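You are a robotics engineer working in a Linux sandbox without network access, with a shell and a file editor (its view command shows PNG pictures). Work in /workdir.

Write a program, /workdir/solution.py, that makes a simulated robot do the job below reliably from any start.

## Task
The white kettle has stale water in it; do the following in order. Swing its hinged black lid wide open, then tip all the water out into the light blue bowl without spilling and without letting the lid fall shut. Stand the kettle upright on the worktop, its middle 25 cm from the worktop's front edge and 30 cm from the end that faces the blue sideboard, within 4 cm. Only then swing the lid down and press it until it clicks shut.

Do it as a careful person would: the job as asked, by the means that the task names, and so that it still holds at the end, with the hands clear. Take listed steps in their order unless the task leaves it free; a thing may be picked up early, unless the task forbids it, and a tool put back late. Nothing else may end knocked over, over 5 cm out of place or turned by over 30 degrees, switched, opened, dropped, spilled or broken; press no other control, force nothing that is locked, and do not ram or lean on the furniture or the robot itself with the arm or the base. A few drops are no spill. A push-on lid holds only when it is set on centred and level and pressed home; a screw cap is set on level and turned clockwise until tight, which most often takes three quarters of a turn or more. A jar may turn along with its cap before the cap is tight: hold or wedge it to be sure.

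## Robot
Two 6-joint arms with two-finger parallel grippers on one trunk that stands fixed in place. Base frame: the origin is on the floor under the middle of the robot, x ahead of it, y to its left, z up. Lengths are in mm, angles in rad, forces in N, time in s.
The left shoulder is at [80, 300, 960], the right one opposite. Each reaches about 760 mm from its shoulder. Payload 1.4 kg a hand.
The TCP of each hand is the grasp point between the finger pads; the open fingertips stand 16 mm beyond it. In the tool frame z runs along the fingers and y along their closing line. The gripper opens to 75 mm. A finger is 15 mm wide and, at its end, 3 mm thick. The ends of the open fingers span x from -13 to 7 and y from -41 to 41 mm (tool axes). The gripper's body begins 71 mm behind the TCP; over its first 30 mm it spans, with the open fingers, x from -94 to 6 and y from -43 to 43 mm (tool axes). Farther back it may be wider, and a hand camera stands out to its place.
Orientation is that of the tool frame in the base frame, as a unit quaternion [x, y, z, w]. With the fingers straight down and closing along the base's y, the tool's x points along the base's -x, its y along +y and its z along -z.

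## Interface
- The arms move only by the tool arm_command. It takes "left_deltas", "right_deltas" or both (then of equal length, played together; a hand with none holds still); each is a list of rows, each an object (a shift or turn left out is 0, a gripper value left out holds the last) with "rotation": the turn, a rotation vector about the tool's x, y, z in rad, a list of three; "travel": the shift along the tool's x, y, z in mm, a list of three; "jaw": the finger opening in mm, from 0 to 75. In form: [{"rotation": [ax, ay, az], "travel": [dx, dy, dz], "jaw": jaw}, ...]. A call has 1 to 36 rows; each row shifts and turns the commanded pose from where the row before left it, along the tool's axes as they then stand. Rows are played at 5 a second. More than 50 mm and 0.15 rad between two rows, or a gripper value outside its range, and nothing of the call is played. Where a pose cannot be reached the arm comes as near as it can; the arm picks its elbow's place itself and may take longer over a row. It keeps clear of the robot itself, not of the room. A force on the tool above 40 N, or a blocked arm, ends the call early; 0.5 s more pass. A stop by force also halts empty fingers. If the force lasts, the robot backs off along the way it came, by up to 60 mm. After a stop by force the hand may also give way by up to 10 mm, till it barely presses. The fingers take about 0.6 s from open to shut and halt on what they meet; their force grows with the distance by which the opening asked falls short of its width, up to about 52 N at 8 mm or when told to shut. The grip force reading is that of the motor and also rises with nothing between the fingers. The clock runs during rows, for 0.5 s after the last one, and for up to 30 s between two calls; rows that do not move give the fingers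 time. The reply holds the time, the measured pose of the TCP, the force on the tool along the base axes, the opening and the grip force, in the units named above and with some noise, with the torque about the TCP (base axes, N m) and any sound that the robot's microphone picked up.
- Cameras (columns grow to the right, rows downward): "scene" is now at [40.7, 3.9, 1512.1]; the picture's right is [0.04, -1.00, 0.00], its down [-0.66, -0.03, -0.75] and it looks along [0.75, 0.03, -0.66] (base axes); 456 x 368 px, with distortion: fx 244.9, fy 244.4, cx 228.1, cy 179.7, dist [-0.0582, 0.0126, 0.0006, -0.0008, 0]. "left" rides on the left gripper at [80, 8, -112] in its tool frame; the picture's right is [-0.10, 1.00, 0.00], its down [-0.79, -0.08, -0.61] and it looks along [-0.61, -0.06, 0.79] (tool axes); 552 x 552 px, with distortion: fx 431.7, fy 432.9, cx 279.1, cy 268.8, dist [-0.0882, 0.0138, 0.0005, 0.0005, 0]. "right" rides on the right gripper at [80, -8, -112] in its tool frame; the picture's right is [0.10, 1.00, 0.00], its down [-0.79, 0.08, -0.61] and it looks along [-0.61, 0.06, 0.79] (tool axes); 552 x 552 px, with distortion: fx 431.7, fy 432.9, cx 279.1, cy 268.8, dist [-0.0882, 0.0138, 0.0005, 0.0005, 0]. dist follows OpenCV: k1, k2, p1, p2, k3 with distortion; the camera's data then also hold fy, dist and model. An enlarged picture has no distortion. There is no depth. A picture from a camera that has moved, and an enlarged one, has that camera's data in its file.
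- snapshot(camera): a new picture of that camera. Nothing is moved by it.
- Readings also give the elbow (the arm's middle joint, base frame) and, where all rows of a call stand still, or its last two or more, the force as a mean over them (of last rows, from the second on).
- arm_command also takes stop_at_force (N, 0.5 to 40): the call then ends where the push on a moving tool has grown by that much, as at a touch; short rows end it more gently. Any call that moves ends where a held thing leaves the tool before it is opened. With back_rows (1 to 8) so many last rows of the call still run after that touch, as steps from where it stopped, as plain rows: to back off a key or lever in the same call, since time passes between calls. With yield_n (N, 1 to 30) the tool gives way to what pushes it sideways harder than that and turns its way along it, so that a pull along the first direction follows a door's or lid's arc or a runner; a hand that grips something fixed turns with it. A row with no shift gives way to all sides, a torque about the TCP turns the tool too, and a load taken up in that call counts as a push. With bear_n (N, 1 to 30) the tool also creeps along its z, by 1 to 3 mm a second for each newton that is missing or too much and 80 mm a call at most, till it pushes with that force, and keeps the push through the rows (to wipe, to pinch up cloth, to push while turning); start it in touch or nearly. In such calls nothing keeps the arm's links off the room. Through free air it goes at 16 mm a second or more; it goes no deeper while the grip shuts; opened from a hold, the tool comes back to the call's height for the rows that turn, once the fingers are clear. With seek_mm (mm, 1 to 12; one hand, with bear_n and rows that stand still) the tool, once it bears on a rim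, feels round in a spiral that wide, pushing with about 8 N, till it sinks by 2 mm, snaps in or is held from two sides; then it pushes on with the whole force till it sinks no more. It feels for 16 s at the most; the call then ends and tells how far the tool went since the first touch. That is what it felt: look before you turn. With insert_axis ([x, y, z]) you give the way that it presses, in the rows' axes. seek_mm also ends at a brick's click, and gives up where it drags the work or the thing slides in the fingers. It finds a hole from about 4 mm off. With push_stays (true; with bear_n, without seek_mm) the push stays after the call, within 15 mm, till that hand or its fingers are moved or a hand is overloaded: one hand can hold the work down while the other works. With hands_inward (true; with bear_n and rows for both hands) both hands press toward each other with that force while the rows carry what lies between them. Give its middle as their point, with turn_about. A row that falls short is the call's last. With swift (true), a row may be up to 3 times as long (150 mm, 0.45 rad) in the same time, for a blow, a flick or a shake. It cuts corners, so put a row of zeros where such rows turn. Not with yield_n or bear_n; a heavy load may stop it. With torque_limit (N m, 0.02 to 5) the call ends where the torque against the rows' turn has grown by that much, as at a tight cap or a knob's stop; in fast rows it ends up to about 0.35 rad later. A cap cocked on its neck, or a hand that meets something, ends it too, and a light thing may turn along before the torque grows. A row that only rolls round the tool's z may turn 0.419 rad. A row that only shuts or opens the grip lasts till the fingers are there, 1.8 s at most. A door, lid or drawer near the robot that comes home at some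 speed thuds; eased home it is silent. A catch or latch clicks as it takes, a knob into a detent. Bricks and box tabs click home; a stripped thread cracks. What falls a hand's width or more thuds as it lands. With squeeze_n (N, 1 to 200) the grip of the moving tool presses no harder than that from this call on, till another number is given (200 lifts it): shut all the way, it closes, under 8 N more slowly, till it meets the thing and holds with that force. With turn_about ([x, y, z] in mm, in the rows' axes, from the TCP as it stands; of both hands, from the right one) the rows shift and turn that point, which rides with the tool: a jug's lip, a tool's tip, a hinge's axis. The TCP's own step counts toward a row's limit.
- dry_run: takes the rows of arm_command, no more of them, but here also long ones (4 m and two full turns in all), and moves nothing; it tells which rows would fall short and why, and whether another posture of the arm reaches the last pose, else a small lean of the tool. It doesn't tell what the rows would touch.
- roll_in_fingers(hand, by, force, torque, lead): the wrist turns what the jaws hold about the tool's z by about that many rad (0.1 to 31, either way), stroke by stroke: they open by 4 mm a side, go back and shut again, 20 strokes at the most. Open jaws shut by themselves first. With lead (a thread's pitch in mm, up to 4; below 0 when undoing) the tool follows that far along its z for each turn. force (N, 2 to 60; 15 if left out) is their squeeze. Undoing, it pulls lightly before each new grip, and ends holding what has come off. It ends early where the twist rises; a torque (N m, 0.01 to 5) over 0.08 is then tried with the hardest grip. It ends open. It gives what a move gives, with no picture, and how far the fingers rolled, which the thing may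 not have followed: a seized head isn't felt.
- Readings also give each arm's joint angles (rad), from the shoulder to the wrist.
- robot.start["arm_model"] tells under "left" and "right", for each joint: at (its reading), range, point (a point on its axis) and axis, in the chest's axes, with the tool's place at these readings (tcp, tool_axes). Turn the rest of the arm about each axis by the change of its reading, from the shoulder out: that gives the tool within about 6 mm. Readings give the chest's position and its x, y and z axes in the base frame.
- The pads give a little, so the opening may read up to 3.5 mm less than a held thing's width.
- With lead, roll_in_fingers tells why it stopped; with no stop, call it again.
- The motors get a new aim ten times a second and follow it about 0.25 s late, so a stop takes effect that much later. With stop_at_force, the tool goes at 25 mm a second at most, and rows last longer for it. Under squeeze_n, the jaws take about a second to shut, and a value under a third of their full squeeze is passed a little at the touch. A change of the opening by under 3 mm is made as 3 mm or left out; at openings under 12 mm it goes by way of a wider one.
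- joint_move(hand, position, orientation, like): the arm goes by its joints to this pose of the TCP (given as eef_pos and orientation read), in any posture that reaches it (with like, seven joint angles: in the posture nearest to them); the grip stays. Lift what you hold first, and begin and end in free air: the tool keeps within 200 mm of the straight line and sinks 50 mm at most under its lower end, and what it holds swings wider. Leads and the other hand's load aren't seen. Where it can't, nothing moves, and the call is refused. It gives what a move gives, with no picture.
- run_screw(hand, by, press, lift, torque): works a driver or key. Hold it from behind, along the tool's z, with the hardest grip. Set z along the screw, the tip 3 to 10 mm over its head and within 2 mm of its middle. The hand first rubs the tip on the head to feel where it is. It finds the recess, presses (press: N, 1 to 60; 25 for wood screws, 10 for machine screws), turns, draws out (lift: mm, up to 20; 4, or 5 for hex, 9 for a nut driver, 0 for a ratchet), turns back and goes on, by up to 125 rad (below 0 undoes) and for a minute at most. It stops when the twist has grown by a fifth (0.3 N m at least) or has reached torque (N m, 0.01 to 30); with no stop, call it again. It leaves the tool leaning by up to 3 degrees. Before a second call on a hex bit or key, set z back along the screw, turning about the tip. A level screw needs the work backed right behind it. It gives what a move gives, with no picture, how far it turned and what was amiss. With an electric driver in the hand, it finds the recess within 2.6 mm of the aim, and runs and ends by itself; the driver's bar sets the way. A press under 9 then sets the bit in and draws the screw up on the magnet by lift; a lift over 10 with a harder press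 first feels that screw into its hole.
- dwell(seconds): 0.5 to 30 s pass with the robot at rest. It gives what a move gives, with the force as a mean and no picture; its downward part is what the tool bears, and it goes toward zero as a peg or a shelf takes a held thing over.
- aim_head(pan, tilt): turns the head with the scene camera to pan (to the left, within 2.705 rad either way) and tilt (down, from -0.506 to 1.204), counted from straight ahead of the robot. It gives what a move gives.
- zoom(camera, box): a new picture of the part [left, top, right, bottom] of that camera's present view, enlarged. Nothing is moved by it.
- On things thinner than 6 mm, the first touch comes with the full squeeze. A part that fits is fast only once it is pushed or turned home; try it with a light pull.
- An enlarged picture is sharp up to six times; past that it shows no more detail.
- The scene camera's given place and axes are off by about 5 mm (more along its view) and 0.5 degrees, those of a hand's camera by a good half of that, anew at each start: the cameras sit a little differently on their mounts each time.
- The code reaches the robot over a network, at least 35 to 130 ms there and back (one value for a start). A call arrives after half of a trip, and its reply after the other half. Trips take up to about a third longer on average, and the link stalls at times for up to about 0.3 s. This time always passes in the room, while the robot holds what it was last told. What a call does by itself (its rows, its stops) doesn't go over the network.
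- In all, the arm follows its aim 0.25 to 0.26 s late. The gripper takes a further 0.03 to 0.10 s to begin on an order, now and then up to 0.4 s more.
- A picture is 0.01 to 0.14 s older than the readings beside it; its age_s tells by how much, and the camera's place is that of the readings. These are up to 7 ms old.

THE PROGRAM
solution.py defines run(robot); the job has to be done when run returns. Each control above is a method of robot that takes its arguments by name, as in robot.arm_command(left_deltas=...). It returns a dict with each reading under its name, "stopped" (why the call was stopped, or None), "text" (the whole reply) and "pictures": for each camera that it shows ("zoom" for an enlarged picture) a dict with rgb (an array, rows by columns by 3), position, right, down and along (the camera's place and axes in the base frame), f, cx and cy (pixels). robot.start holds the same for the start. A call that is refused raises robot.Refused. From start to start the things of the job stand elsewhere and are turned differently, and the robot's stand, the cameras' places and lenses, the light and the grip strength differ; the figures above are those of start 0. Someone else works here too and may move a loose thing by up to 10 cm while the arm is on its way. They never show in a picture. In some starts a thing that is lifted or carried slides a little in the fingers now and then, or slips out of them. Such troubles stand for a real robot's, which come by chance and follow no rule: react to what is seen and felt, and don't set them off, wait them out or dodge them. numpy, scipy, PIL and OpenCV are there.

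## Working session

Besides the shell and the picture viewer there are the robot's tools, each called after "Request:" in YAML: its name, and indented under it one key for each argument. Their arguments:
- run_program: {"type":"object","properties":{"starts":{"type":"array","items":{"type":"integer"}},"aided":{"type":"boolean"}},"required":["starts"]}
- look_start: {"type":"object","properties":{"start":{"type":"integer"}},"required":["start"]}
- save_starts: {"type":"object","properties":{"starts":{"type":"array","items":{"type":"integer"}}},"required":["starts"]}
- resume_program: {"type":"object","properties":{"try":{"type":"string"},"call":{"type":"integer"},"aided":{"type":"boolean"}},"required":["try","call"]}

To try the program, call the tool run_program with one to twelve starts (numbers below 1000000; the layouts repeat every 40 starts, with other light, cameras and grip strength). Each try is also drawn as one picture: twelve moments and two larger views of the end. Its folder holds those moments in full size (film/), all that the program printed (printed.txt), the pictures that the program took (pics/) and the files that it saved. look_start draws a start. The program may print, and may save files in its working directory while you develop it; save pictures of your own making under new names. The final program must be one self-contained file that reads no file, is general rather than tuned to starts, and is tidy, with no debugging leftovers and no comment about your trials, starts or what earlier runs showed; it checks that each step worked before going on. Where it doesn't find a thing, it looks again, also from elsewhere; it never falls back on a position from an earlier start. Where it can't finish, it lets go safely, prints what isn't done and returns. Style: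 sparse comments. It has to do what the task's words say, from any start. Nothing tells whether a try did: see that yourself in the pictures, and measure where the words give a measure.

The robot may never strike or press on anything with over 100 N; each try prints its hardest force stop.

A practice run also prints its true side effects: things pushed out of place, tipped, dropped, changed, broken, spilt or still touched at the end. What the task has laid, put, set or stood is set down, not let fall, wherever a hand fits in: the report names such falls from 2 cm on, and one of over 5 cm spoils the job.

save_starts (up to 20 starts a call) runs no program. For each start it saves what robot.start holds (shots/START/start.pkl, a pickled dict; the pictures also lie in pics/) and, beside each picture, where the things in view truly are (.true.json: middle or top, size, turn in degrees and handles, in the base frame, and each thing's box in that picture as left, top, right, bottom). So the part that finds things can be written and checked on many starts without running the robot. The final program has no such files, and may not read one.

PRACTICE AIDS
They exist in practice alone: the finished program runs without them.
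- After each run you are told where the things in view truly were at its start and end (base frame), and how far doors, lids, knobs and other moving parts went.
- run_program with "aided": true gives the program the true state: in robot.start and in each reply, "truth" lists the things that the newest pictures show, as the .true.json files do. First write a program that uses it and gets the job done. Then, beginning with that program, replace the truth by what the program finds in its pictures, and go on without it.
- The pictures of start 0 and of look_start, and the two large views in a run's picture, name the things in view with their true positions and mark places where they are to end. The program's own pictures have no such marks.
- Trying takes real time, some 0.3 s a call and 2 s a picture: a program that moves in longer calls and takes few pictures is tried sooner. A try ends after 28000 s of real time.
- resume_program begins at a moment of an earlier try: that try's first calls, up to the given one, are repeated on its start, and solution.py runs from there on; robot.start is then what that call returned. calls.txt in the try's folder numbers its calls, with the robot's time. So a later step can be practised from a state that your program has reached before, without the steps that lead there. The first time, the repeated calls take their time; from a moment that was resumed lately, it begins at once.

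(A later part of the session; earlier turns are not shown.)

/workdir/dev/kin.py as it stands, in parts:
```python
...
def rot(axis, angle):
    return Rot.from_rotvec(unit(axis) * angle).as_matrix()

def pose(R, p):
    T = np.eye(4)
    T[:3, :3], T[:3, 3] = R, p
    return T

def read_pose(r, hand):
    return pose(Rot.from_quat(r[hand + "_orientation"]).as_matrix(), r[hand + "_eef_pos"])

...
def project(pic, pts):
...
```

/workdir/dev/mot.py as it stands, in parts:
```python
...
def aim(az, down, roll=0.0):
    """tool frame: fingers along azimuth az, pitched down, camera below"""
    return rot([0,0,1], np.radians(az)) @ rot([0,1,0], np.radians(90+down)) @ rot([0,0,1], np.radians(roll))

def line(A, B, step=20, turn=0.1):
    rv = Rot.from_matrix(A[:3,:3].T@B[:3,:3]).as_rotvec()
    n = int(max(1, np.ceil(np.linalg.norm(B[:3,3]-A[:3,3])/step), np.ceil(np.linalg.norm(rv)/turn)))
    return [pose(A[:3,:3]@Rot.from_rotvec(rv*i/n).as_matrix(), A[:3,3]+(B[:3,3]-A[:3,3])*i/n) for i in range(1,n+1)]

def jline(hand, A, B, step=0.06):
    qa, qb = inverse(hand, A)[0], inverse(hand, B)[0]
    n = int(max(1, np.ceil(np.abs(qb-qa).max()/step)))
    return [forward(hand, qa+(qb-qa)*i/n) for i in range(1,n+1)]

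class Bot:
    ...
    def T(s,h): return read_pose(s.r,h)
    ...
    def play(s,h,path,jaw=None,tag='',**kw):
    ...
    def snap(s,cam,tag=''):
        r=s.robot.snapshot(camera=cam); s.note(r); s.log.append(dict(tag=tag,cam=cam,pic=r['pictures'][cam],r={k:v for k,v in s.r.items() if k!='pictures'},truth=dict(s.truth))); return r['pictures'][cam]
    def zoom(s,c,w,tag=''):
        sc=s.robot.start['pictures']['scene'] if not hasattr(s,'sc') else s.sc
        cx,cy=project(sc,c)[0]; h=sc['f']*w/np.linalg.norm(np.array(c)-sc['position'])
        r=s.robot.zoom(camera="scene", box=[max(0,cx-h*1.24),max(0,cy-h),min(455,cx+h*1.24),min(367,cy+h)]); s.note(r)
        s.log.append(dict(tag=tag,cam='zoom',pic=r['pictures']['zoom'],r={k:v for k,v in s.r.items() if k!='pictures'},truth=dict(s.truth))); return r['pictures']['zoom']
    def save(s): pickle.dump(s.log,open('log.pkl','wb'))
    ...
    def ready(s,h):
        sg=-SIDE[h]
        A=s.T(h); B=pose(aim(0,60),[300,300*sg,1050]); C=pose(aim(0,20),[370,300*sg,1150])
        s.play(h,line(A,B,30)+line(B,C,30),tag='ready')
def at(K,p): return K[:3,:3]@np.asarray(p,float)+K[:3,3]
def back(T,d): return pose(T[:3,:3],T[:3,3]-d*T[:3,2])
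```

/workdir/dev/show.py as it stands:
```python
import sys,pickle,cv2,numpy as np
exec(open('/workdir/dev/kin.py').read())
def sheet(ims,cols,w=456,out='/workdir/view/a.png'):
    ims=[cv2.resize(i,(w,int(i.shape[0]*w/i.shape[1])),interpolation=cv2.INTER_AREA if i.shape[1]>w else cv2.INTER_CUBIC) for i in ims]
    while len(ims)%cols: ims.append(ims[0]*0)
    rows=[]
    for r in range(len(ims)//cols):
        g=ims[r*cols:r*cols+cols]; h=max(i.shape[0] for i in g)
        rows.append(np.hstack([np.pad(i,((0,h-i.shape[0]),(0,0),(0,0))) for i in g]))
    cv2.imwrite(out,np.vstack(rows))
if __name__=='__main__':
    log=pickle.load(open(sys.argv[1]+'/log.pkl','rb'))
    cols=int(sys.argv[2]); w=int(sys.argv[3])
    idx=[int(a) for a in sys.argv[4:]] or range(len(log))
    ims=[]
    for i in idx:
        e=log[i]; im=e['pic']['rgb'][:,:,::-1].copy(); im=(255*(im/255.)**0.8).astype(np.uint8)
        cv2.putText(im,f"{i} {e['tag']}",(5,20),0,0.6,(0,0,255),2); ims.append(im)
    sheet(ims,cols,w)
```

View /workdir/view/a.png

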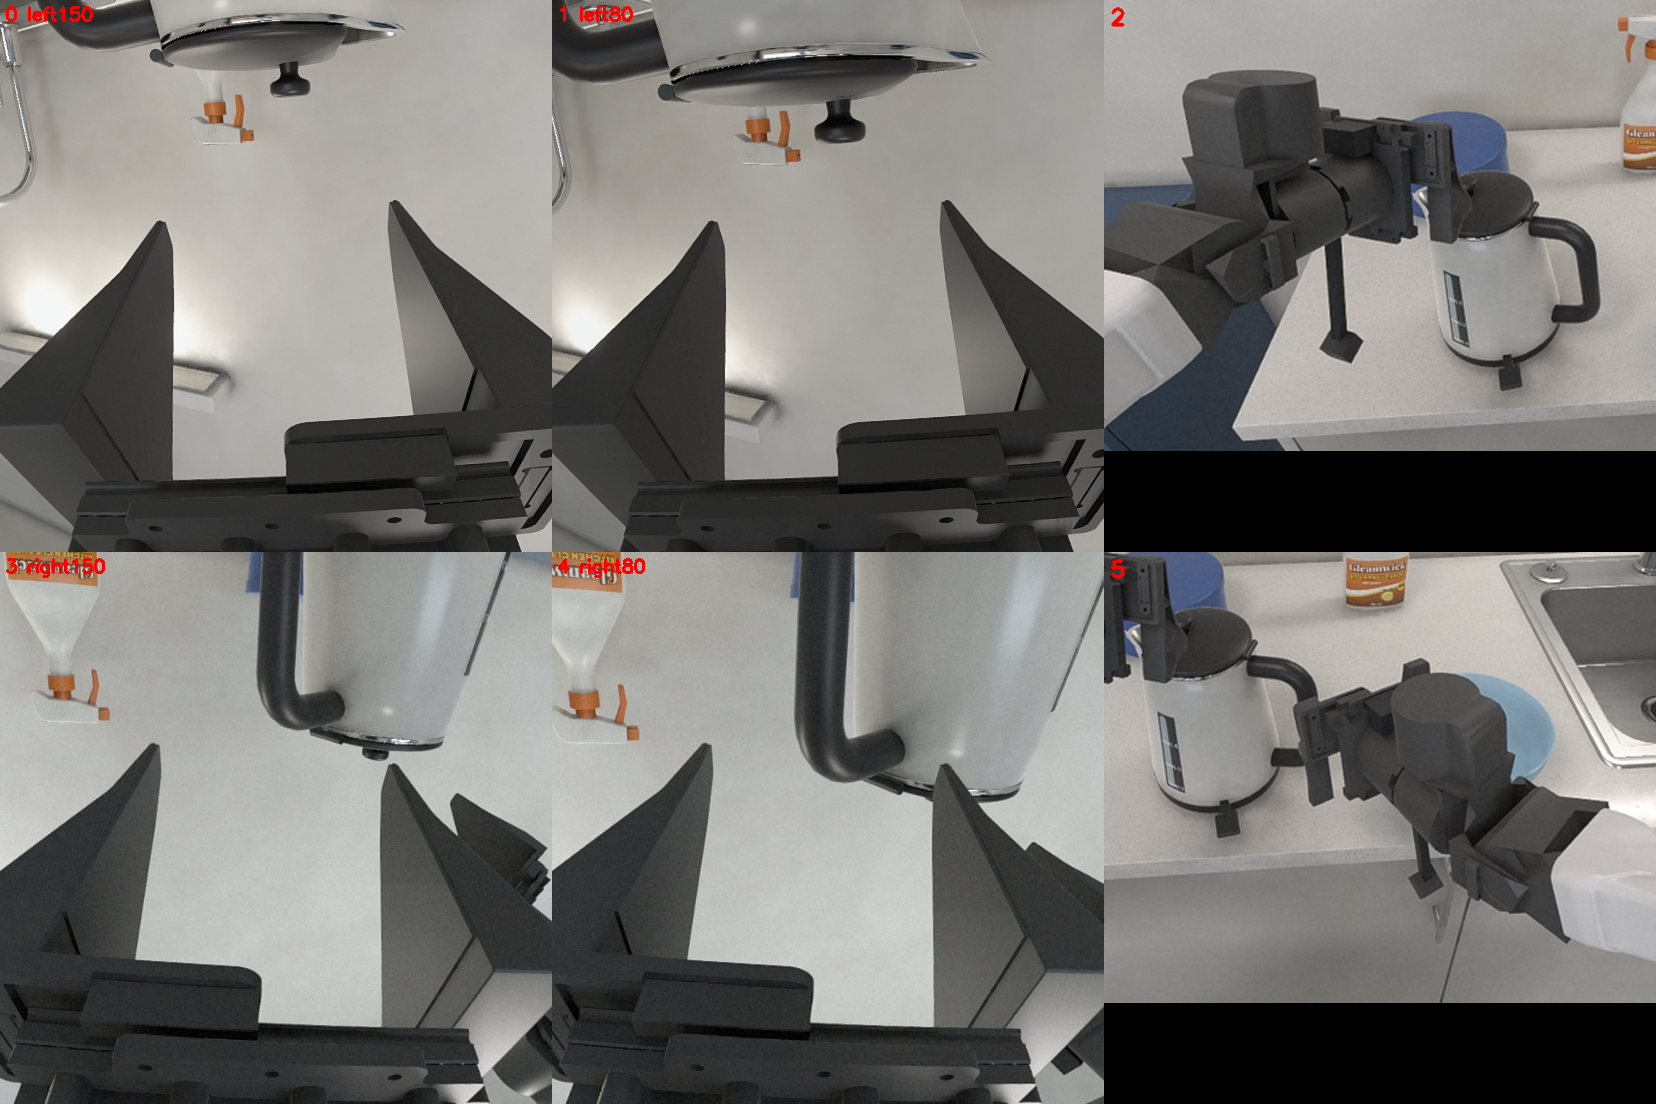

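```bash
cd /workdir; cat > dev/vis.py <<'EOF'
import cv2
from scipy.ndimage import gaussian_filter1d, map_coordinates

TOP = 910.0
HINGE = np.array([58.0, 0, 199.0])
KNOB = np.array([-16.0, 0, 222.0])
LIP = np.array([-81.0, 0, 196.0])
SH = dict(rb=78.0, rt=61.5, zb=30.0, ring=13.0, lr=59.0, lz0=197.0, lz1=202.0, lz2=207.5, cut=-43.0,
          kr=12.0, kz=222.0, kh=5.0, ks=5.5, hr=11.0, h0z=182.0, h1x=118.0, h1z=183.0, h2x=124.5, h2z=52.0, h3z=42.0, bend=26.0,
          barrel=3.5, bw=15.0)

def smooth(points, step=1.0, blur=1.0):
    points = np.asarray(points, float)
    s = np.r_[0, np.cumsum(np.linalg.norm(np.diff(points, axis=0), axis=1))]
    t = np.linspace(0, s[-1], int(s[-1] / step) + 2)
    dense = np.column_stack([np.interp(t, s, c) for c in points.T])
    return gaussian_filter1d(dense, blur / step, axis=0, mode="nearest")

def revolve(profile, centre=(0, 0, 0), n=49):
    a = np.linspace(0, 2 * np.pi, n)
    r, z = profile[:, :1], profile[:, 1:]
    return np.stack([r * np.cos(a), r * np.sin(a), z + 0 * a], -1) + centre

def tube(path, radius, n=25):
    a = np.linspace(0, 2 * np.pi, n)[None, :, None]
    t = np.gradient(path, axis=0)
    t /= np.linalg.norm(t, axis=1, keepdims=True)
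    across = np.array([0, 1.0, 0])
    return path[:, None] + radius * (np.cos(a) * np.cross(across, t)[:, None] + np.sin(a) * across)

def surface(grid):
    n = np.cross(np.gradient(grid, axis=1), np.gradient(grid, axis=0))
    return grid, n / (np.linalg.norm(n, axis=-1, keepdims=True) + 1e-9)

def build(s):
    global PARTS, HANDLE, BODY
    BODY = np.array([[s['rb'], 0], [s['rb'], s['zb']], [s['rt'], 196]])
    h = smooth([[52, s['h0z']], [s['h1x'], s['h1z']], [s['h2x'], s['h2z']], [66, s['h3z']]], 1.0, s['bend'] / 2)
    h = h[np.linspace(0, len(h) - 1, 50).astype(int)]
    HANDLE = np.column_stack([h[:, 0], 0 * h[:, 0], h[:, 1]])
    lr = s['lr']
    dome = [[lr * u, s['lz2'] - (s['lz2'] - s['lz1']) * u ** 2] for u in np.linspace(1, 0.01, 8)]
    lid = revolve(smooth([[lr - 6, s['lz0']], [lr, s['lz0']]] + dome, 1.5, 1.2), n=73)
    lid[..., 0] = np.maximum(lid[..., 0], s['cut'] + 0.02 * (lid[..., 0] - s['cut']))
    kr, kz, kh, ks = s['kr'], s['kz'], s['kh'], s['ks']
    knob = smooth([[ks, 207], [ks, kz - kh - 1], [kr, kz - kh * 0.5], [kr, kz + kh * 0.7], [0.1, kz + kh * 1.1]], 0.7, 1.5)
    ring = smooth([[s['rb'] - 5, 0], [s['rb'], 0], [s['rb'], s['ring']]], 1.5, 1.0)
    PARTS = {"handle": surface(tube(HANDLE, s['hr'])), "lid": surface(lid),
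             "knob": surface(revolve(knob, (KNOB[0], 0, 0), 25)), "ring": surface(revolve(ring, n=73)),
             "body": surface(revolve(smooth([[s['rb'], s['ring']], [s['rb'], s['zb']], [s['rt'] + 2.5, 171]], 5, 8)))}
build(SH)

def move(T, pts):
    return pts @ T[:3, :3].T + T[:3, 3]

def swing(angle):
    R = rot([0, 1, 0], angle)
    return pose(R, HINGE - R @ HINGE)

def depth_in(pts, lid):
    """Rough signed distances (mm) of points in the kettle's frame from its body, handle and lid."""
    x, y, z = np.moveaxis(pts, -1, 0)
    body = np.maximum(np.hypot(x, y) - np.interp(z, BODY[:, 1], BODY[:, 0]), np.maximum(-z, z - 196))
    path = HANDLE[::3]
    a, ab = path[:-1, ::2], np.diff(path[:, ::2], axis=0)
    d = pts[..., None, ::2] - a
    t = np.clip((d * ab).sum(-1) / (ab * ab).sum(-1), 0, 1)
    handle = np.hypot(np.linalg.norm(d - t[..., None] * ab, axis=-1).min(-1), y) - SH['hr']
    x, y, z = np.moveaxis(move(swing(-lid), pts), -1, 0)
    r = np.hypot(x, y)
    plate = np.max([r - SH['lr'], SH['cut'] - x, SH['lz0'] - z, z - SH['lz2'] + 5.5 * np.minimum(r / 59, 1) ** 2], axis=0)
    k = np.hypot(x - KNOB[0], y)
    knob = np.minimum(np.maximum(k - 11, abs(z - 222) - 4), np.maximum(k - 5, abs(z - 212) - 8))
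    return body, handle, np.minimum(plate, knob)

def contour(part, eye):
    P, N = part
    f = (N * (P - eye)).sum(-1)
    pts, nrm = [], []
    for a, b in ((np.s_[:-1], np.s_[1:]), (np.s_[:, :-1], np.s_[:, 1:])):
        hit = f[a] * f[b] < 0
        w = (f[a][hit] / (f[a][hit] - f[b][hit]))[:, None]
        pts.append(P[a][hit] * (1 - w) + P[b][hit] * w)
        nrm.append(N[a][hit] * (1 - w) + N[b][hit] * w)
    pts, nrm = np.vstack(pts), np.vstack(nrm)
    keep = np.unique(np.round(pts / 3.0), axis=0, return_index=True)[1]
    return pts[keep], nrm[keep] / np.linalg.norm(nrm[keep], axis=1, keepdims=True)

def outline(K, lid, eye):
    """Visible outline of the black parts in the kettle's frame: points, outward normals, part names."""
    eye = move(np.linalg.inv(K), eye)
    pts, nrm, names = [], [], []
    for name in ("handle", "lid", "knob", "ring"):
        S = swing(lid if name in ("lid", "knob") else 0)
        p, n = contour(PARTS[name], move(np.linalg.inv(S), eye))
        pts.append(move(S, p)); nrm.append(n @ S[:3, :3].T); names += [name] * len(p)
    a = np.linspace(0, 2 * np.pi, 73)[:-1]
    out = np.column_stack([np.cos(a), np.sin(a), 0 * a])
    seam = out * SH['rb'] + [0, 0, SH['ring']]
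    front = (out * (eye - seam)).sum(1) > 0.3 * np.linalg.norm(eye - seam, axis=1)
    pts.append(seam[front]); nrm.append(np.tile([0, 0, 1.0], (front.sum(), 1))); names += ["seam"] * front.sum()
    pts, nrm, names = np.vstack(pts), np.vstack(nrm), np.array(names)
    ray = eye - pts
    ray /= np.linalg.norm(ray, axis=1, keepdims=True)
    steps = np.arange(-200, 200, 4.0)
    beside = (pts + 2.0 * nrm)[:, None] + ray[:, None] * steps[:, None]
    body, handle, plate = depth_in(beside, lid)
    hit = np.minimum(body, np.minimum(handle, plate)) < -0.3
    nearest = len(steps) - 1 - np.argmax(hit[:, ::-1], axis=1)
    rows = np.arange(len(pts))
    on_white = (body[rows, nearest] < -0.3) & (steps[nearest] < 6)
    seen = ~hit.any(1) | on_white | (names == "seam") & (steps[nearest] < 6)
    seen &= depth_in(pts, lid)[0] > -1.5
    tangent = np.cross(nrm, np.where((names == "seam")[:, None], pts * [1, 1, 0], ray))
    return pts[seen], nrm[seen], tangent[seen] / np.linalg.norm(tangent[seen], axis=1, keepdims=True), names[seen]

def lightness(pic, blur=0.8):
    return np.log(cv2.GaussianBlur(pic["rgb"].max(2).astype(np.float32), (0, 0), blur) + 25)

def sample(image, uv):
    return map_coordinates(image, [uv[..., 1], uv[..., 0]], order=1, cval=np.nan)

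def edge_frames(pic, K, pts, nrm, tangent):
    uv = project(pic, move(K, pts))
    t = project(pic, move(K, pts + tangent)) - uv
    n = np.column_stack([t[:, 1], -t[:, 0]]) / np.linalg.norm(t, axis=1, keepdims=True)
    return uv, n * np.sign(((project(pic, move(K, pts + nrm)) - uv) * n).sum(1))[:, None]

def find_edges(image, uv, n, reach):
    """Offset along n of the best dark-to-light edge at each point, and its strength."""
    s = np.arange(-reach - 2, reach + 2.1, 0.5)
    v = sample(image, uv[:, None] + n[:, None] * s[:, None])
    rise = np.nan_to_num(v[:, 6:] - v[:, :-6])
    s = s[3:-3]
    best = np.clip(np.argmax(np.minimum(rise, 0.5 + 0.3 * rise) * (1 - 0.4 * (s / reach) ** 2), axis=1), 1, len(s) - 2)
    lin = np.exp(v); lin = np.nan_to_num(lin[:, 5:-1] - lin[:, 1:-5])
    rows = np.arange(len(uv))
    near = abs(np.arange(len(s)) - best[:, None]) <= 3
    peak = np.clip(np.argmax(np.where(near, lin, -1), axis=1), 1, len(s) - 2)
    a, b, c = lin[rows, peak - 1], lin[rows, peak], lin[rows, peak + 1]
    sub = np.clip(0.5 * (a - c) / np.minimum(a - 2 * b + c, -1e-6), -1, 1)
    return s[peak] + 0.5 * sub, rise[rows, best]

def nudge(K, x, about):
    R = Rot.from_rotvec(x[3:6]).as_matrix()
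    return pose(R, about - R @ about + x[:3]) @ K

def fit_kettle(pic, K0, lid0, sigma, about, shift=0, free=None, reaches=(12, 8, 5, 3, 3)):
    """Refines the kettle's pose and lid angle on the picture's edges; sigma is the prior's spread."""
    image = lightness(pic)
    if free is not None:
        image[~free] = np.nan
    sigma = np.asarray(sigma, float)
    x = np.zeros(7)
    offset = np.zeros(2)
    for reach in reaches:
        K, lid = nudge(K0, x * sigma, about), lid0 + x[6] * sigma[6]
        pts, nrm, tangent, names = outline(K, lid, pic["position"])
        uv, n = edge_frames(pic, K, pts, nrm, tangent)
        if shift:
            g = np.arange(-shift, shift + 1, 3.0)
            grid = np.stack(np.meshgrid(g, g), -1).reshape(-1, 1, 2)
            rise = sample(image, uv + grid + 4 * n) - sample(image, uv + grid - 4 * n)
            offset = grid[np.argmax(np.clip(np.nan_to_num(rise), -0.6, 0.6).sum(1)), 0]
        d, strength = find_edges(image, uv + offset, n, reach)
        target = uv + offset + n * d[:, None]
        weight = np.clip((strength - 0.12) / 0.3, 0, 1)
        hinged = np.isin(names, ("lid", "knob"))[:, None]

        def residual(y):
            p = np.where(hinged, move(swing((y[6] - x[6]) * sigma[6]), pts), pts)
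            return ((project(pic, move(nudge(K0, y * sigma, about), p)) - target) * n).sum(1)

        y = x.copy()
        for i in range(6):
            r = residual(y)
            J = np.column_stack([(residual(y + e * 1e-3) - r) / 1e-3 for e in np.eye(7)])
            spread = reach / 4 + (np.linalg.norm(offset) + reach) / 4 ** i
            w = weight / (1 + (r / spread) ** 2) ** 2 / 9
            y -= np.linalg.solve(J.T @ (J * w[:, None]) + np.eye(7), J.T @ (w * r) + y)
        r = residual(y)
        x, shift, offset = y, 0, np.zeros(2)
    inside = np.isfinite(sample(image, uv))
    good = (abs(r) < 2) & (weight > 0.3)
    info = {k: (int(good[names == k].sum()), int(inside[names == k].sum())) for k in set(names.tolist())}
    return nudge(K0, x * sigma, about), lid0 + x[6] * sigma[6], dict(parts=info, uv=uv, target=target, good=good, r=r, x=x * sigma, rms=np.sqrt(np.mean(r[good] ** 2)))
EOF
cat > dev/dbg.py <<'EOF'
import pickle,time,sys
for f in ('kin','mot','vis'): exec(open(f'/workdir/dev/{f}.py').read())
sys.path.insert(0,'/workdir/dev')
from show import sheet
def trueK(tr):
    b=Bot.__new__(Bot); b.truth=tr if isinstance(tr,dict) else {t['name']:t for t in tr}; return b.K()
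def draw(pic,K,lid,sc=2,col=(0,255,0),im=None):
    if im is None:
        im=cv2.resize((255*(pic['rgb'][:,:,::-1]/255.)**0.7).astype(np.uint8),None,fx=sc,fy=sc,interpolation=cv2.INTER_CUBIC)
    pts=outline(K,lid,pic['position'])[0]
    pts=np.vstack([pts,contour(PARTS['body'],move(np.linalg.inv(K),pic['position']))[0],[LIP]])
    for u,v in project(pic,move(K,pts)):
        if abs(u)<2000 and abs(v)<2000: cv2.circle(im,(int(((u+.5)*sc-.5)*8),int(((v+.5)*sc-.5)*8)),8,col,-1,cv2.LINE_AA,3)
    return im
EOF
cat > /tmp/t.py <<'EOF'
exec(open('/workdir/dev/dbg.py').read())
log=pickle.load(open('runs/006_start21/log.pkl','rb'))
ims=[]
for i in (0,1,3,4):
    e=log[i]; K0=trueK(e['truth']); T=read_pose(e['r'],e['cam']); t=time.time()
    K,lid,info=fit_kettle(e['pic'],K0,0,[8,8,8,.06,.06,.06,1e-4],T[:3,3],shift=45)
    print(e['tag'],info['x'][:3],np.degrees(info['x'][3:6]),info['parts'],info['rms'],time.time()-t)
    im=draw(e['pic'],K0,0,col=(0,0,255)); ims.append(draw(e['pic'],K,0,im=im)[:560])
for s in (18,11):
    log=pickle.load(open(f'runs/005_start{s}/log.pkl','rb')); K0=trueK(log[0]['truth']); pic=log[1]['pictures']['zoom']
    K,lid,info=fit_kettle(pic,K0,0,[8,8,5,.01,.01,.06,1e-4],K0[:3,3],shift=15)
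    print(s,info['x'][:3],np.degrees(info['x'][3:6]),info['parts'],info['rms'])
    ims.append(draw(pic,K,0))
sheet(ims,2,900)
EOF
python3 /tmp/t.py
```

```text
left150 [ 0.654  0.356 -7.874] [3.376 0.313 0.89 ] {'handle': (19, 27), 'knob': (21, 21), 'lid': (16, 88), 'ring': (0, 0), 'seam': (0, 0)} 0.9438465504814622 0.3478524684906006
left80 [ 0.855  1.752 -8.348] [ 3.187 -0.809  0.496] {'handle': (12, 24), 'knob': (17, 17), 'lid': (19, 82), 'ring': (0, 0), 'seam': (0, 0)} 0.9377453761472117 0.27353906631469727
right150 [ 1.195 -0.575 -8.617] [-2.288  2.416 -0.893] {'handle': (28, 59), 'knob': (16, 16), 'lid': (21, 25), 'ring': (0, 0), 'seam': (0, 0)} 0.8747898088668902 0.2918362617492676
right80 [ 2.911 -4.988 -9.531] [-2.581  2.826 -0.212] {'handle': (24, 56), 'knob': (0, 7), 'lid': (20, 26), 'ring': (0, 0), 'seam': (0, 0)} 0.8542454771019293 0.324962854385376
18 [ 5.467 -8.828 -1.558] [-0.035 -0.245  2.84 ] {'handle': (76, 90), 'ring': (34, 44), 'seam': (22, 22), 'lid': (50, 72)} 1.0133733368797635
11 [ -6.528   7.148 -11.898] [ 0.256 -0.361 -0.983] {'handle': (68, 81), 'ring': (31, 42), 'seam': (20, 20), 'lid': (51, 70)} 0.8770460896056907
```

View /workdir/view/a.png

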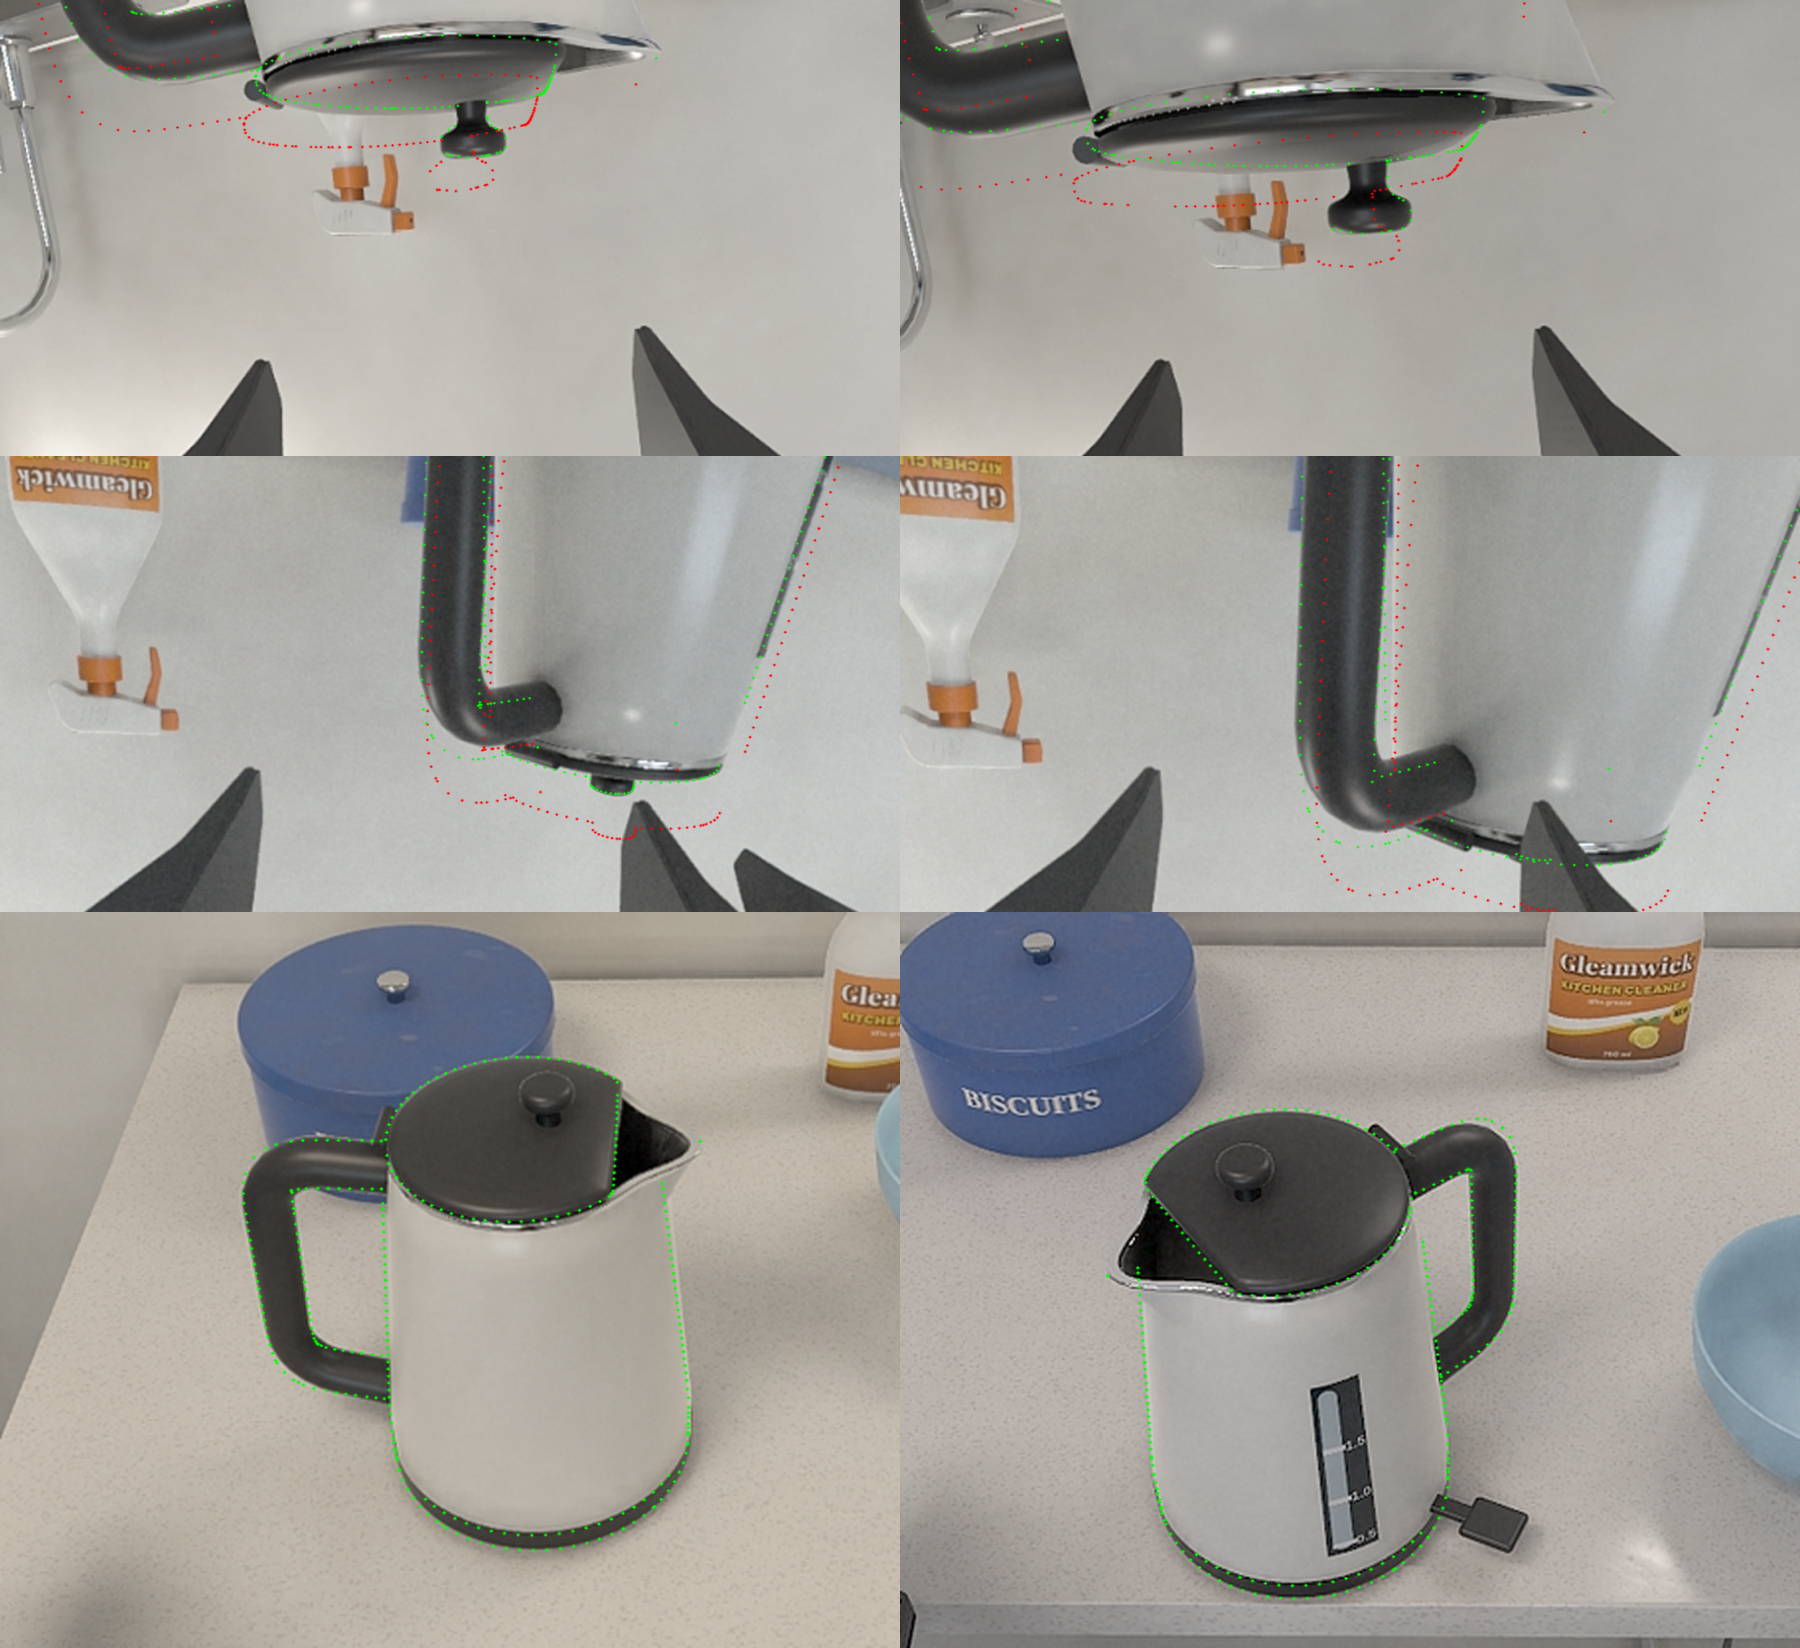

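```bash
cd /workdir; python3 - <<'EOF'
s=open('dev/vis.py').read()
s=s.replace("def tube(path, radius, n=25):","def tube(path, radius, wide, n=25):").replace("path[:, None] + radius * (np.cos(a) * np.cross(across, t)[:, None] + np.sin(a) * across)","path[:, None] + radius * np.cos(a) * np.cross(across, t)[:, None] + wide * np.sin(a) * across").replace("tube(HANDLE, s['hr'])","tube(HANDLE, s['hr'], s['hw'])").replace("hr=11.0, h0z=182.0, h1x=118.0, h1z=183.0","hr=11.0, hw=11.0, h0z=177.0, h1x=118.0, h1z=178.0").replace("lz2=207.5","lz2=209.0")
s=s.replace("dict(parts=info,","dict(names=names, n=n, weight=weight, parts=info,")
open('dev/vis.py','w').write(s)
EOF
cat > dev/shape.py <<'EOF'
exec(open('/workdir/dev/dbg.py').read())
from scipy.spatial import cKDTree
def dataset():
    V=[]
    log=pickle.load(open('runs/006_start21/log.pkl','rb'))
    for i in (0,1,3,4):
        e=log[i]; V.append(dict(pic=e['pic'],K0=trueK(e['truth']),sig=np.array([8,8,8,.06,.06,.06,1e-4]),about=read_pose(e['r'],e['cam'])[:3,3],shift=45,lid=0))
    for s in (18,11,5,14):
        log=pickle.load(open(f'runs/005_start{s}/log.pkl','rb')); K0=trueK(log[0]['truth'])
        for j in (1,2): V.append(dict(pic=log[j]['pictures']['zoom'],K0=K0,sig=np.array([7,7,7,.01,.01,.015,1e-4]),about=K0[:3,3],shift=21,lid=0))
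    return V
def refine(V,keys,iters=5):
  for it in range(iters):
    H=np.eye(len(keys))/9; g=np.zeros(len(keys)); tot=0;cnt=0
    for v in V:
        K,lid,info=fit_kettle(v['pic'],v['K0'],v['lid'],v['sig'],v['about'],shift=v['shift'],free=v.get('free'),reaches=(12,8,5,5))
        v['K']=K; v['info']=info; v['l']=lid
    def res(v,K):
        pts,nrm,tg,names=outline(K,v['l'],v['pic']['position']); uv,n=edge_frames(v['pic'],K,pts,nrm,tg)
        i=cKDTree(np.c_[uv,20*n]).query(np.c_[v['info']['uv'],20*v['info']['n']])[1]
        return ((uv[i]-v['info']['target'])*n[i]).sum(1)
    r0=[res(v,v['K']) for v in V]; Js=[[] for v in V]
    for k in keys:
        SH[k]+=0.5; build(SH); a=[res(v,v['K']) for v in V]
        SH[k]-=1.0; build(SH); b=[res(v,v['K']) for v in V]; SH[k]+=0.5
        for j in range(len(V)): Js[j].append(np.clip(a[j]-b[j],-4,4))
    build(SH)
    for v,r,J in zip(V,r0,Js):
        J=np.array(J).T; x=v['info']['x']/v['sig']
        P=np.column_stack([(res(v,nudge(v['K0'],(x+e*.05)*v['sig'],v['about']))-res(v,nudge(v['K0'],(x-e*.05)*v['sig'],v['about'])))/.1 for e in np.eye(7)[:6]])
        w=v['info']['weight']/(1+(r/2.5)**2)**2/4
        A=P.T@(P*w[:,None])+np.eye(6); B=P.T@(J*w[:,None]); gp=P.T@(w*r)+x[:6]
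        H+=J.T@(J*w[:,None])-B.T@np.linalg.solve(A,B); g+=J.T@(w*r)-B.T@np.linalg.solve(A,gp)
        tot+=(w*r*r).sum(); cnt+=w.sum()
    d=-np.linalg.solve(H,g)
    for k,x in zip(keys,d): SH[k]+=float(np.clip(x,-3,3))
    build(SH); print(it,np.sqrt(tot/cnt),cnt,{k:round(SH[k],1) for k in keys},flush=True)
if __name__=='__main__':
    V=dataset()
    refine(V,['ring','lr','lz0','lz1','lz2','cut','kr','kh','ks','hr','hw','h0z','h1x','h1z','h2x','h2z','h3z','bend'],6)
    for v in V: print(v['info']['x'][:3],np.degrees(v['info']['x'][3:6]),v['info']['parts'],round(v['info']['rms'],2))
    sheet([draw(V[i]['pic'],V[i]['K'],0)[:620] for i in (1,2,4,9)],2,900)
EOF
time python3 dev/shape.py
```

```text
0 0.9239069840964849 282.2009466848491 {'ring': 15.1, 'lr': 58.9, 'lz0': 196.1, 'lz1': 201.9, 'lz2': 209.0, 'cut': -43.0, 'kr': 11.5, 'kh': 5.1, 'ks': 5.3, 'hr': 11.1, 'hw': 11.3, 'h0z': 176.9, 'h1x': 118.9, 'h1z': 179.4, 'h2x': 125.6, 'h2z': 50.2, 'h3z': 39.0, 'bend': 29.0}
1 0.7753150455452176 315.477911505421 {'ring': 15.7, 'lr': 58.8, 'lz0': 195.5, 'lz1': 202.0, 'lz2': 209.2, 'cut': -43.0, 'kr': 11.3, 'kh': 5.2, 'ks': 4.7, 'hr': 11.2, 'hw': 11.5, 'h0z': 176.9, 'h1x': 120.0, 'h1z': 180.3, 'h2x': 127.0, 'h2z': 49.6, 'h3z': 37.3, 'bend': 32.0}
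2 0.6882191447045087 325.4774850087032 {'ring': 15.4, 'lr': 58.8, 'lz0': 195.1, 'lz1': 201.8, 'lz2': 209.1, 'cut': -43.1, 'kr': 11.2, 'kh': 5.1, 'ks': 4.6, 'hr': 11.2, 'hw': 11.5, 'h0z': 176.6, 'h1x': 120.5, 'h1z': 180.8, 'h2x': 127.8, 'h2z': 48.4, 'h3z': 34.9, 'bend': 35.0}
3 0.6475159368431749 330.80015601018175 {'ring': 15.3, 'lr': 58.8, 'lz0': 194.9, 'lz1': 201.6, 'lz2': 208.9, 'cut': -43.1, 'kr': 11.1, 'kh': 5.1, 'ks': 4.6, 'hr': 11.2, 'hw': 11.5, 'h0z': 176.2, 'h1x': 120.6, 'h1z': 181.2, 'h2x': 128.0, 'h2z': 47.4, 'h3z': 34.5, 'bend': 38.0}
4 0.622986085177937 336.1093384071295 {'ring': 15.3, 'lr': 58.8, 'lz0': 194.8, 'lz1': 201.5, 'lz2': 208.9, 'cut': -43.1, 'kr': 11.1, 'kh': 5.1, 'ks': 4.6, 'hr': 11.2, 'hw': 11.5, 'h0z': 176.0, 'h1x': 120.7, 'h1z': 181.6, 'h2x': 128.1, 'h2z': 46.6, 'h3z': 34.7, 'bend': 40.8}
5 0.6245474285236198 336.536624955228 {'ring': 15.3, 'lr': 58.8, 'lz0': 194.7, 'lz1': 201.4, 'lz2': 208.9, 'cut': -43.1, 'kr': 11.1, 'kh': 5.0, 'ks': 4.5, 'hr': 11.3, 'hw': 11.5, 'h0z': 176.0, 'h1x': 120.9, 'h1z': 181.7, 'h2x': 128.1, 'h2z': 45.8, 'h3z': 35.0, 'bend': 42.1}
[ 7.786  1.168 -6.045] [2.09  1.469 0.613] {'knob': (15, 18), 'handle': (26, 29), 'ring': (0, 0), 'lid': (50, 86), 'seam': (0, 0)} 0.86
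[ 4.789  0.791 -5.131] [2.086 2.206 1.826] {'knob': (18, 18), 'handle': (19, 25), 'ring': (0, 0), 'lid': (33, 76), 'seam': (0, 0)} 0.72
[  0.922  -0.531 -13.95 ] [-0.79   2.135 -0.689] {'knob': (14, 14), 'handle': (58, 61), 'ring': (0, 0), 'lid': (28, 30), 'seam': (0, 0)} 0.79
[  3.778  -3.076 -14.388] [-0.558  1.839 -0.532] {'knob': (3, 8), 'handle': (49, 59), 'ring': (0, 0), 'lid': (15, 27), 'seam': (0, 0)} 0.74
[ 5.207 -9.396 -1.242] [ 0.1   -0.152  0.056] {'lid': (55, 76), 'handle': (94, 94), 'ring': (32, 45), 'seam': (23, 23)} 0.54
[ 3.143 -9.439 -0.424] [ 0.191 -0.003 -0.33 ] {'lid': (56, 76), 'handle': (81, 86), 'ring': (0, 0), 'seam': (0, 0)} 0.7
[ -5.418   7.431 -13.796] [0.056 0.061 0.211] {'lid': (50, 71), 'handle': (82, 84), 'ring': (32, 44), 'seam': (20, 20)} 0.44
[ -5.829   6.944 -13.907] [-0.072  0.146  0.347] {'lid': (50, 70), 'handle': (81, 83), 'ring': (0, 0), 'seam': (0, 0)} 0.63
[12.898  4.497  4.375] [-0.286 -0.062  0.23 ] {'knob': (14, 14), 'handle': (76, 82), 'ring': (31, 44), 'lid': (65, 75), 'seam': (20, 20)} 0.5
[7.778 3.599 6.762] [-0.272  0.294  0.225] {'knob': (14, 16), 'handle': (36, 36), 'ring': (0, 0), 'lid': (63, 75), 'seam': (0, 0)} 0.68
[ 7.743  2.506 -0.382] [ 0.457 -0.04  -0.065] {'lid': (47, 65), 'handle': (22, 23), 'ring': (33, 45), 'seam': (22, 22)} 0.39
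[ 4.418 -0.488  1.979] [0.106 0.041 0.183] {'lid': (46, 66), 'handle': (20, 21), 'ring': (0, 0), 'seam': (0, 0)} 0.45
real	2m54.721s
user	2m34.291s
sys	0m18.709s
```

View /workdir/view/a.png

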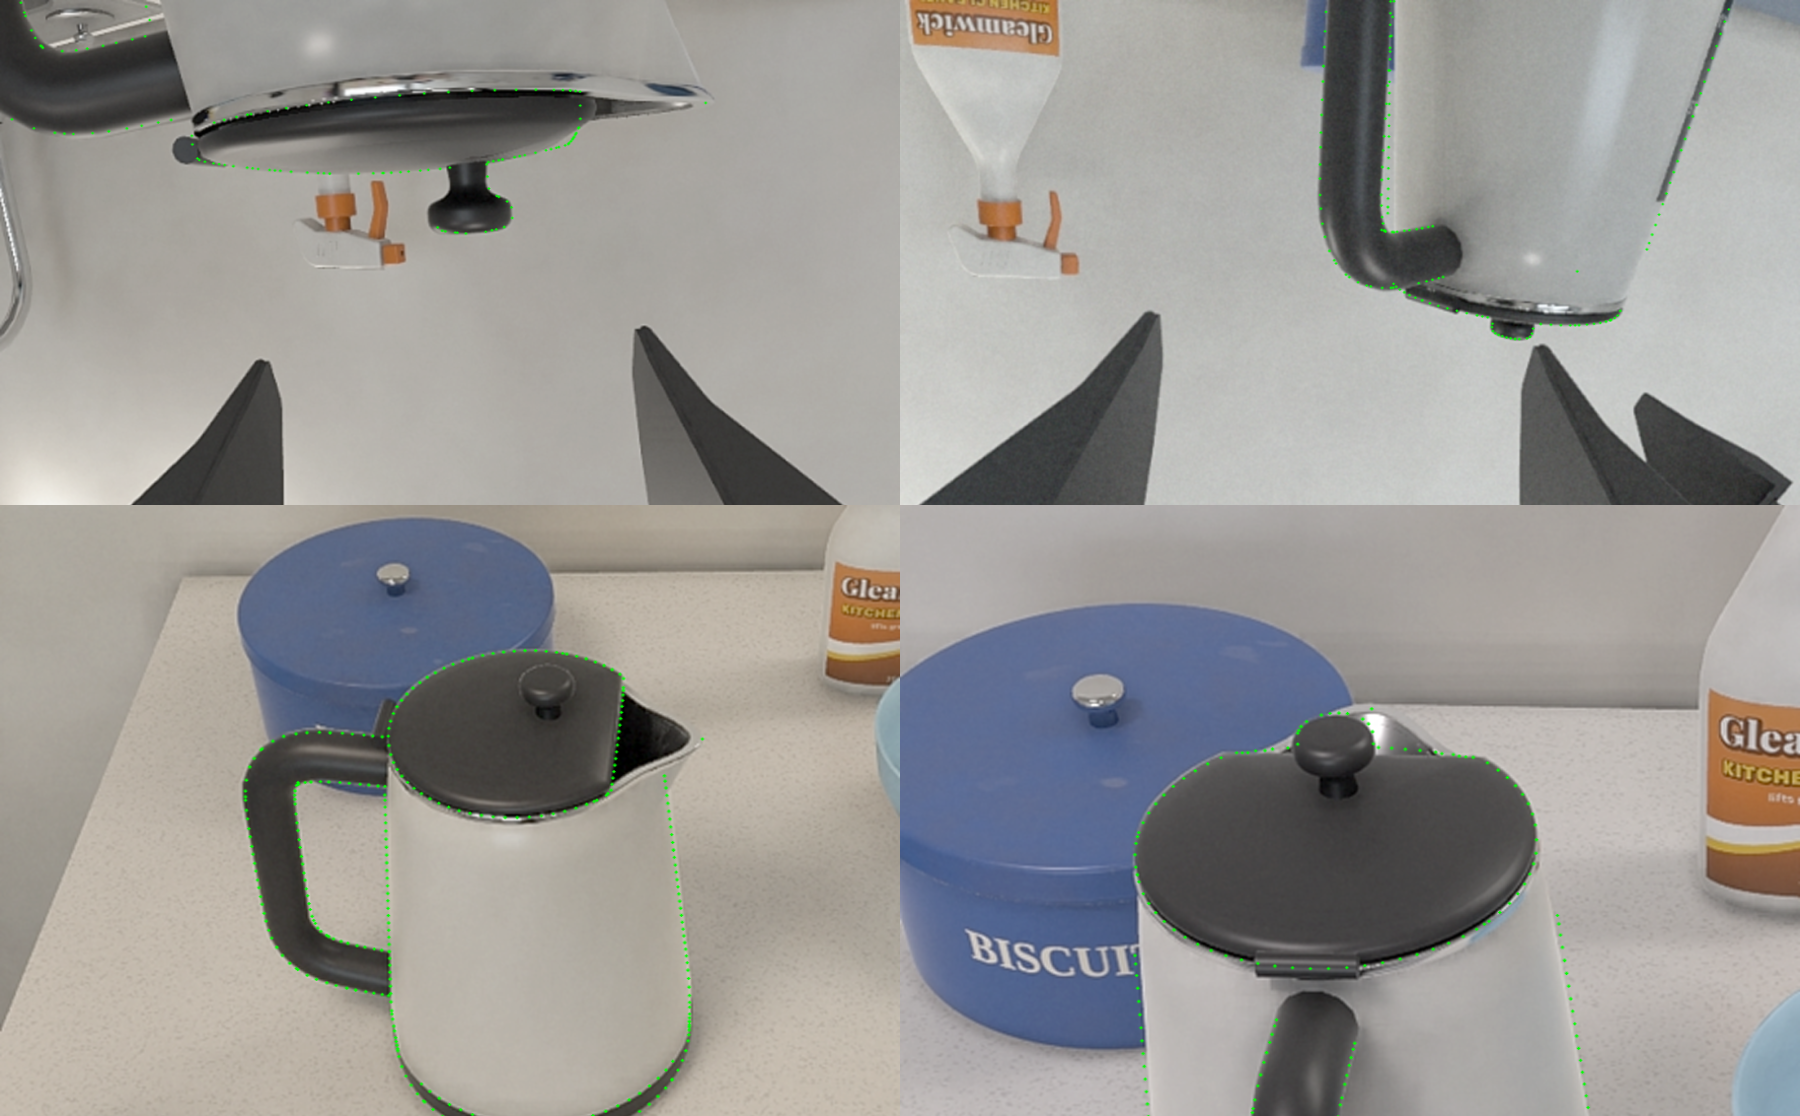

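```bash
cd /workdir; python3 - <<'EOF'
import re
s=open('dev/vis.py').read()
i=s.index('SH = dict'); j=s.index('def smooth')
s=s[:i]+"""SH = dict(rb=78.0, rt=61.5, zb=30.0, ring=15.3, lr=58.8, lz0=195.0, lz1=201.4, lz2=208.9, cut=-43.0,
          kr=11.2, kz=222.0, kh=5.0, ks=4.6, hr=11.3, hw=11.5, h0z=176.0, h1x=120.9, h1z=181.7, h2x=128.1, h2z=45.8, h3z=35.0, bend=42.0)

"""+s[j:]
open('dev/vis.py','w').write(s)
EOF
cat >> dev/mot.py <<'EOF'
def settle(b,h,P,tag='fix',n=2,tol=1.5):
    for i in range(n):
        if np.linalg.norm(b.T(h)[:3,3]-P[:3,3])<tol: break
        b.play(h,line(b.T(h),P),tag=tag)
def align(b,h,K,G,lid=0.0,stand=(110,50),jaw=75):
    for i,d in enumerate(stand):
        P=back(K@G,d)
        b.play(h,jline(h,b.T(h),P) if i==0 else line(b.T(h),P,12),jaw=jaw if i else 75,tag='go')
        pic=b.snap(h,f'{h}{d}')
        K,_,info=fit_kettle(pic,K,lid,[8,8,8,.05,.05,.05,1e-4] if i==0 else [4,4,4,.02,.02,.02,1e-4],b.T(h)[:3,3],shift=45 if i==0 else 12)
        print('  fit',info['x'][:3],np.degrees(info['x'][3:6]),info['parts'],round(info['rms'],2))
    return K
def tell(b):
    t=b.truth; print('  TRUTH lid',t['kettle lid']['now'],'kettle',t['kettle']['centre'],t['kettle']['yaw'],t['kettle']['tilt'], {k:v for k,v in t['kettle'].items() if k not in('name','centre','size','yaw','tilt','foot_top_z','handles')})
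EOF
cat > dev/exp4.py <<'EOF'
def run(robot):
    b=Bot(robot); K=b.K()
    b.ready('left'); h='left'
    R=aim(90,10); G=pose(R,KNOB-R@[0,0,5])
    K=align(b,h,K,G,jaw=45)
    b.play(h,line(b.T(h),K@G,8),tag='in'); settle(b,h,K@G)
    b.snap(h,'at')
    b.play(h,[b.T(h)],jaw=0,tag='shut',squeeze_n=25)
    b.snap(h,'shut'); tell(b)
    T0=b.T(h); G=np.linalg.inv(K)@T0
    for a0,a1 in ((0,3),(3,6),(6,10),(10,20),(20,50),(50,78),(78,84)):
        b.play(h,[K@swing(np.radians(a))@G for a in np.linspace(a0,a1,7)[1:]],tag=f'open{a1}')
        b.zoom(at(K,[0,0,160]),200,f'{a1}'); tell(b)
    b.play(h,[b.T(h)],jaw=40,tag='release')
    b.play(h,line(b.T(h),back(b.T(h),100)),tag='out')
    b.snap(h,'out')
    b.play(h,line(b.T(h),pose(aim(0,20),[370,300,1150])),tag='home')
    b.zoom(at(K,[0,0,160]),200); tell(b)
    b.save()
EOF
cat dev/kin.py dev/mot.py dev/vis.py dev/exp4.py > solution.py
```

```text
(no output)
```

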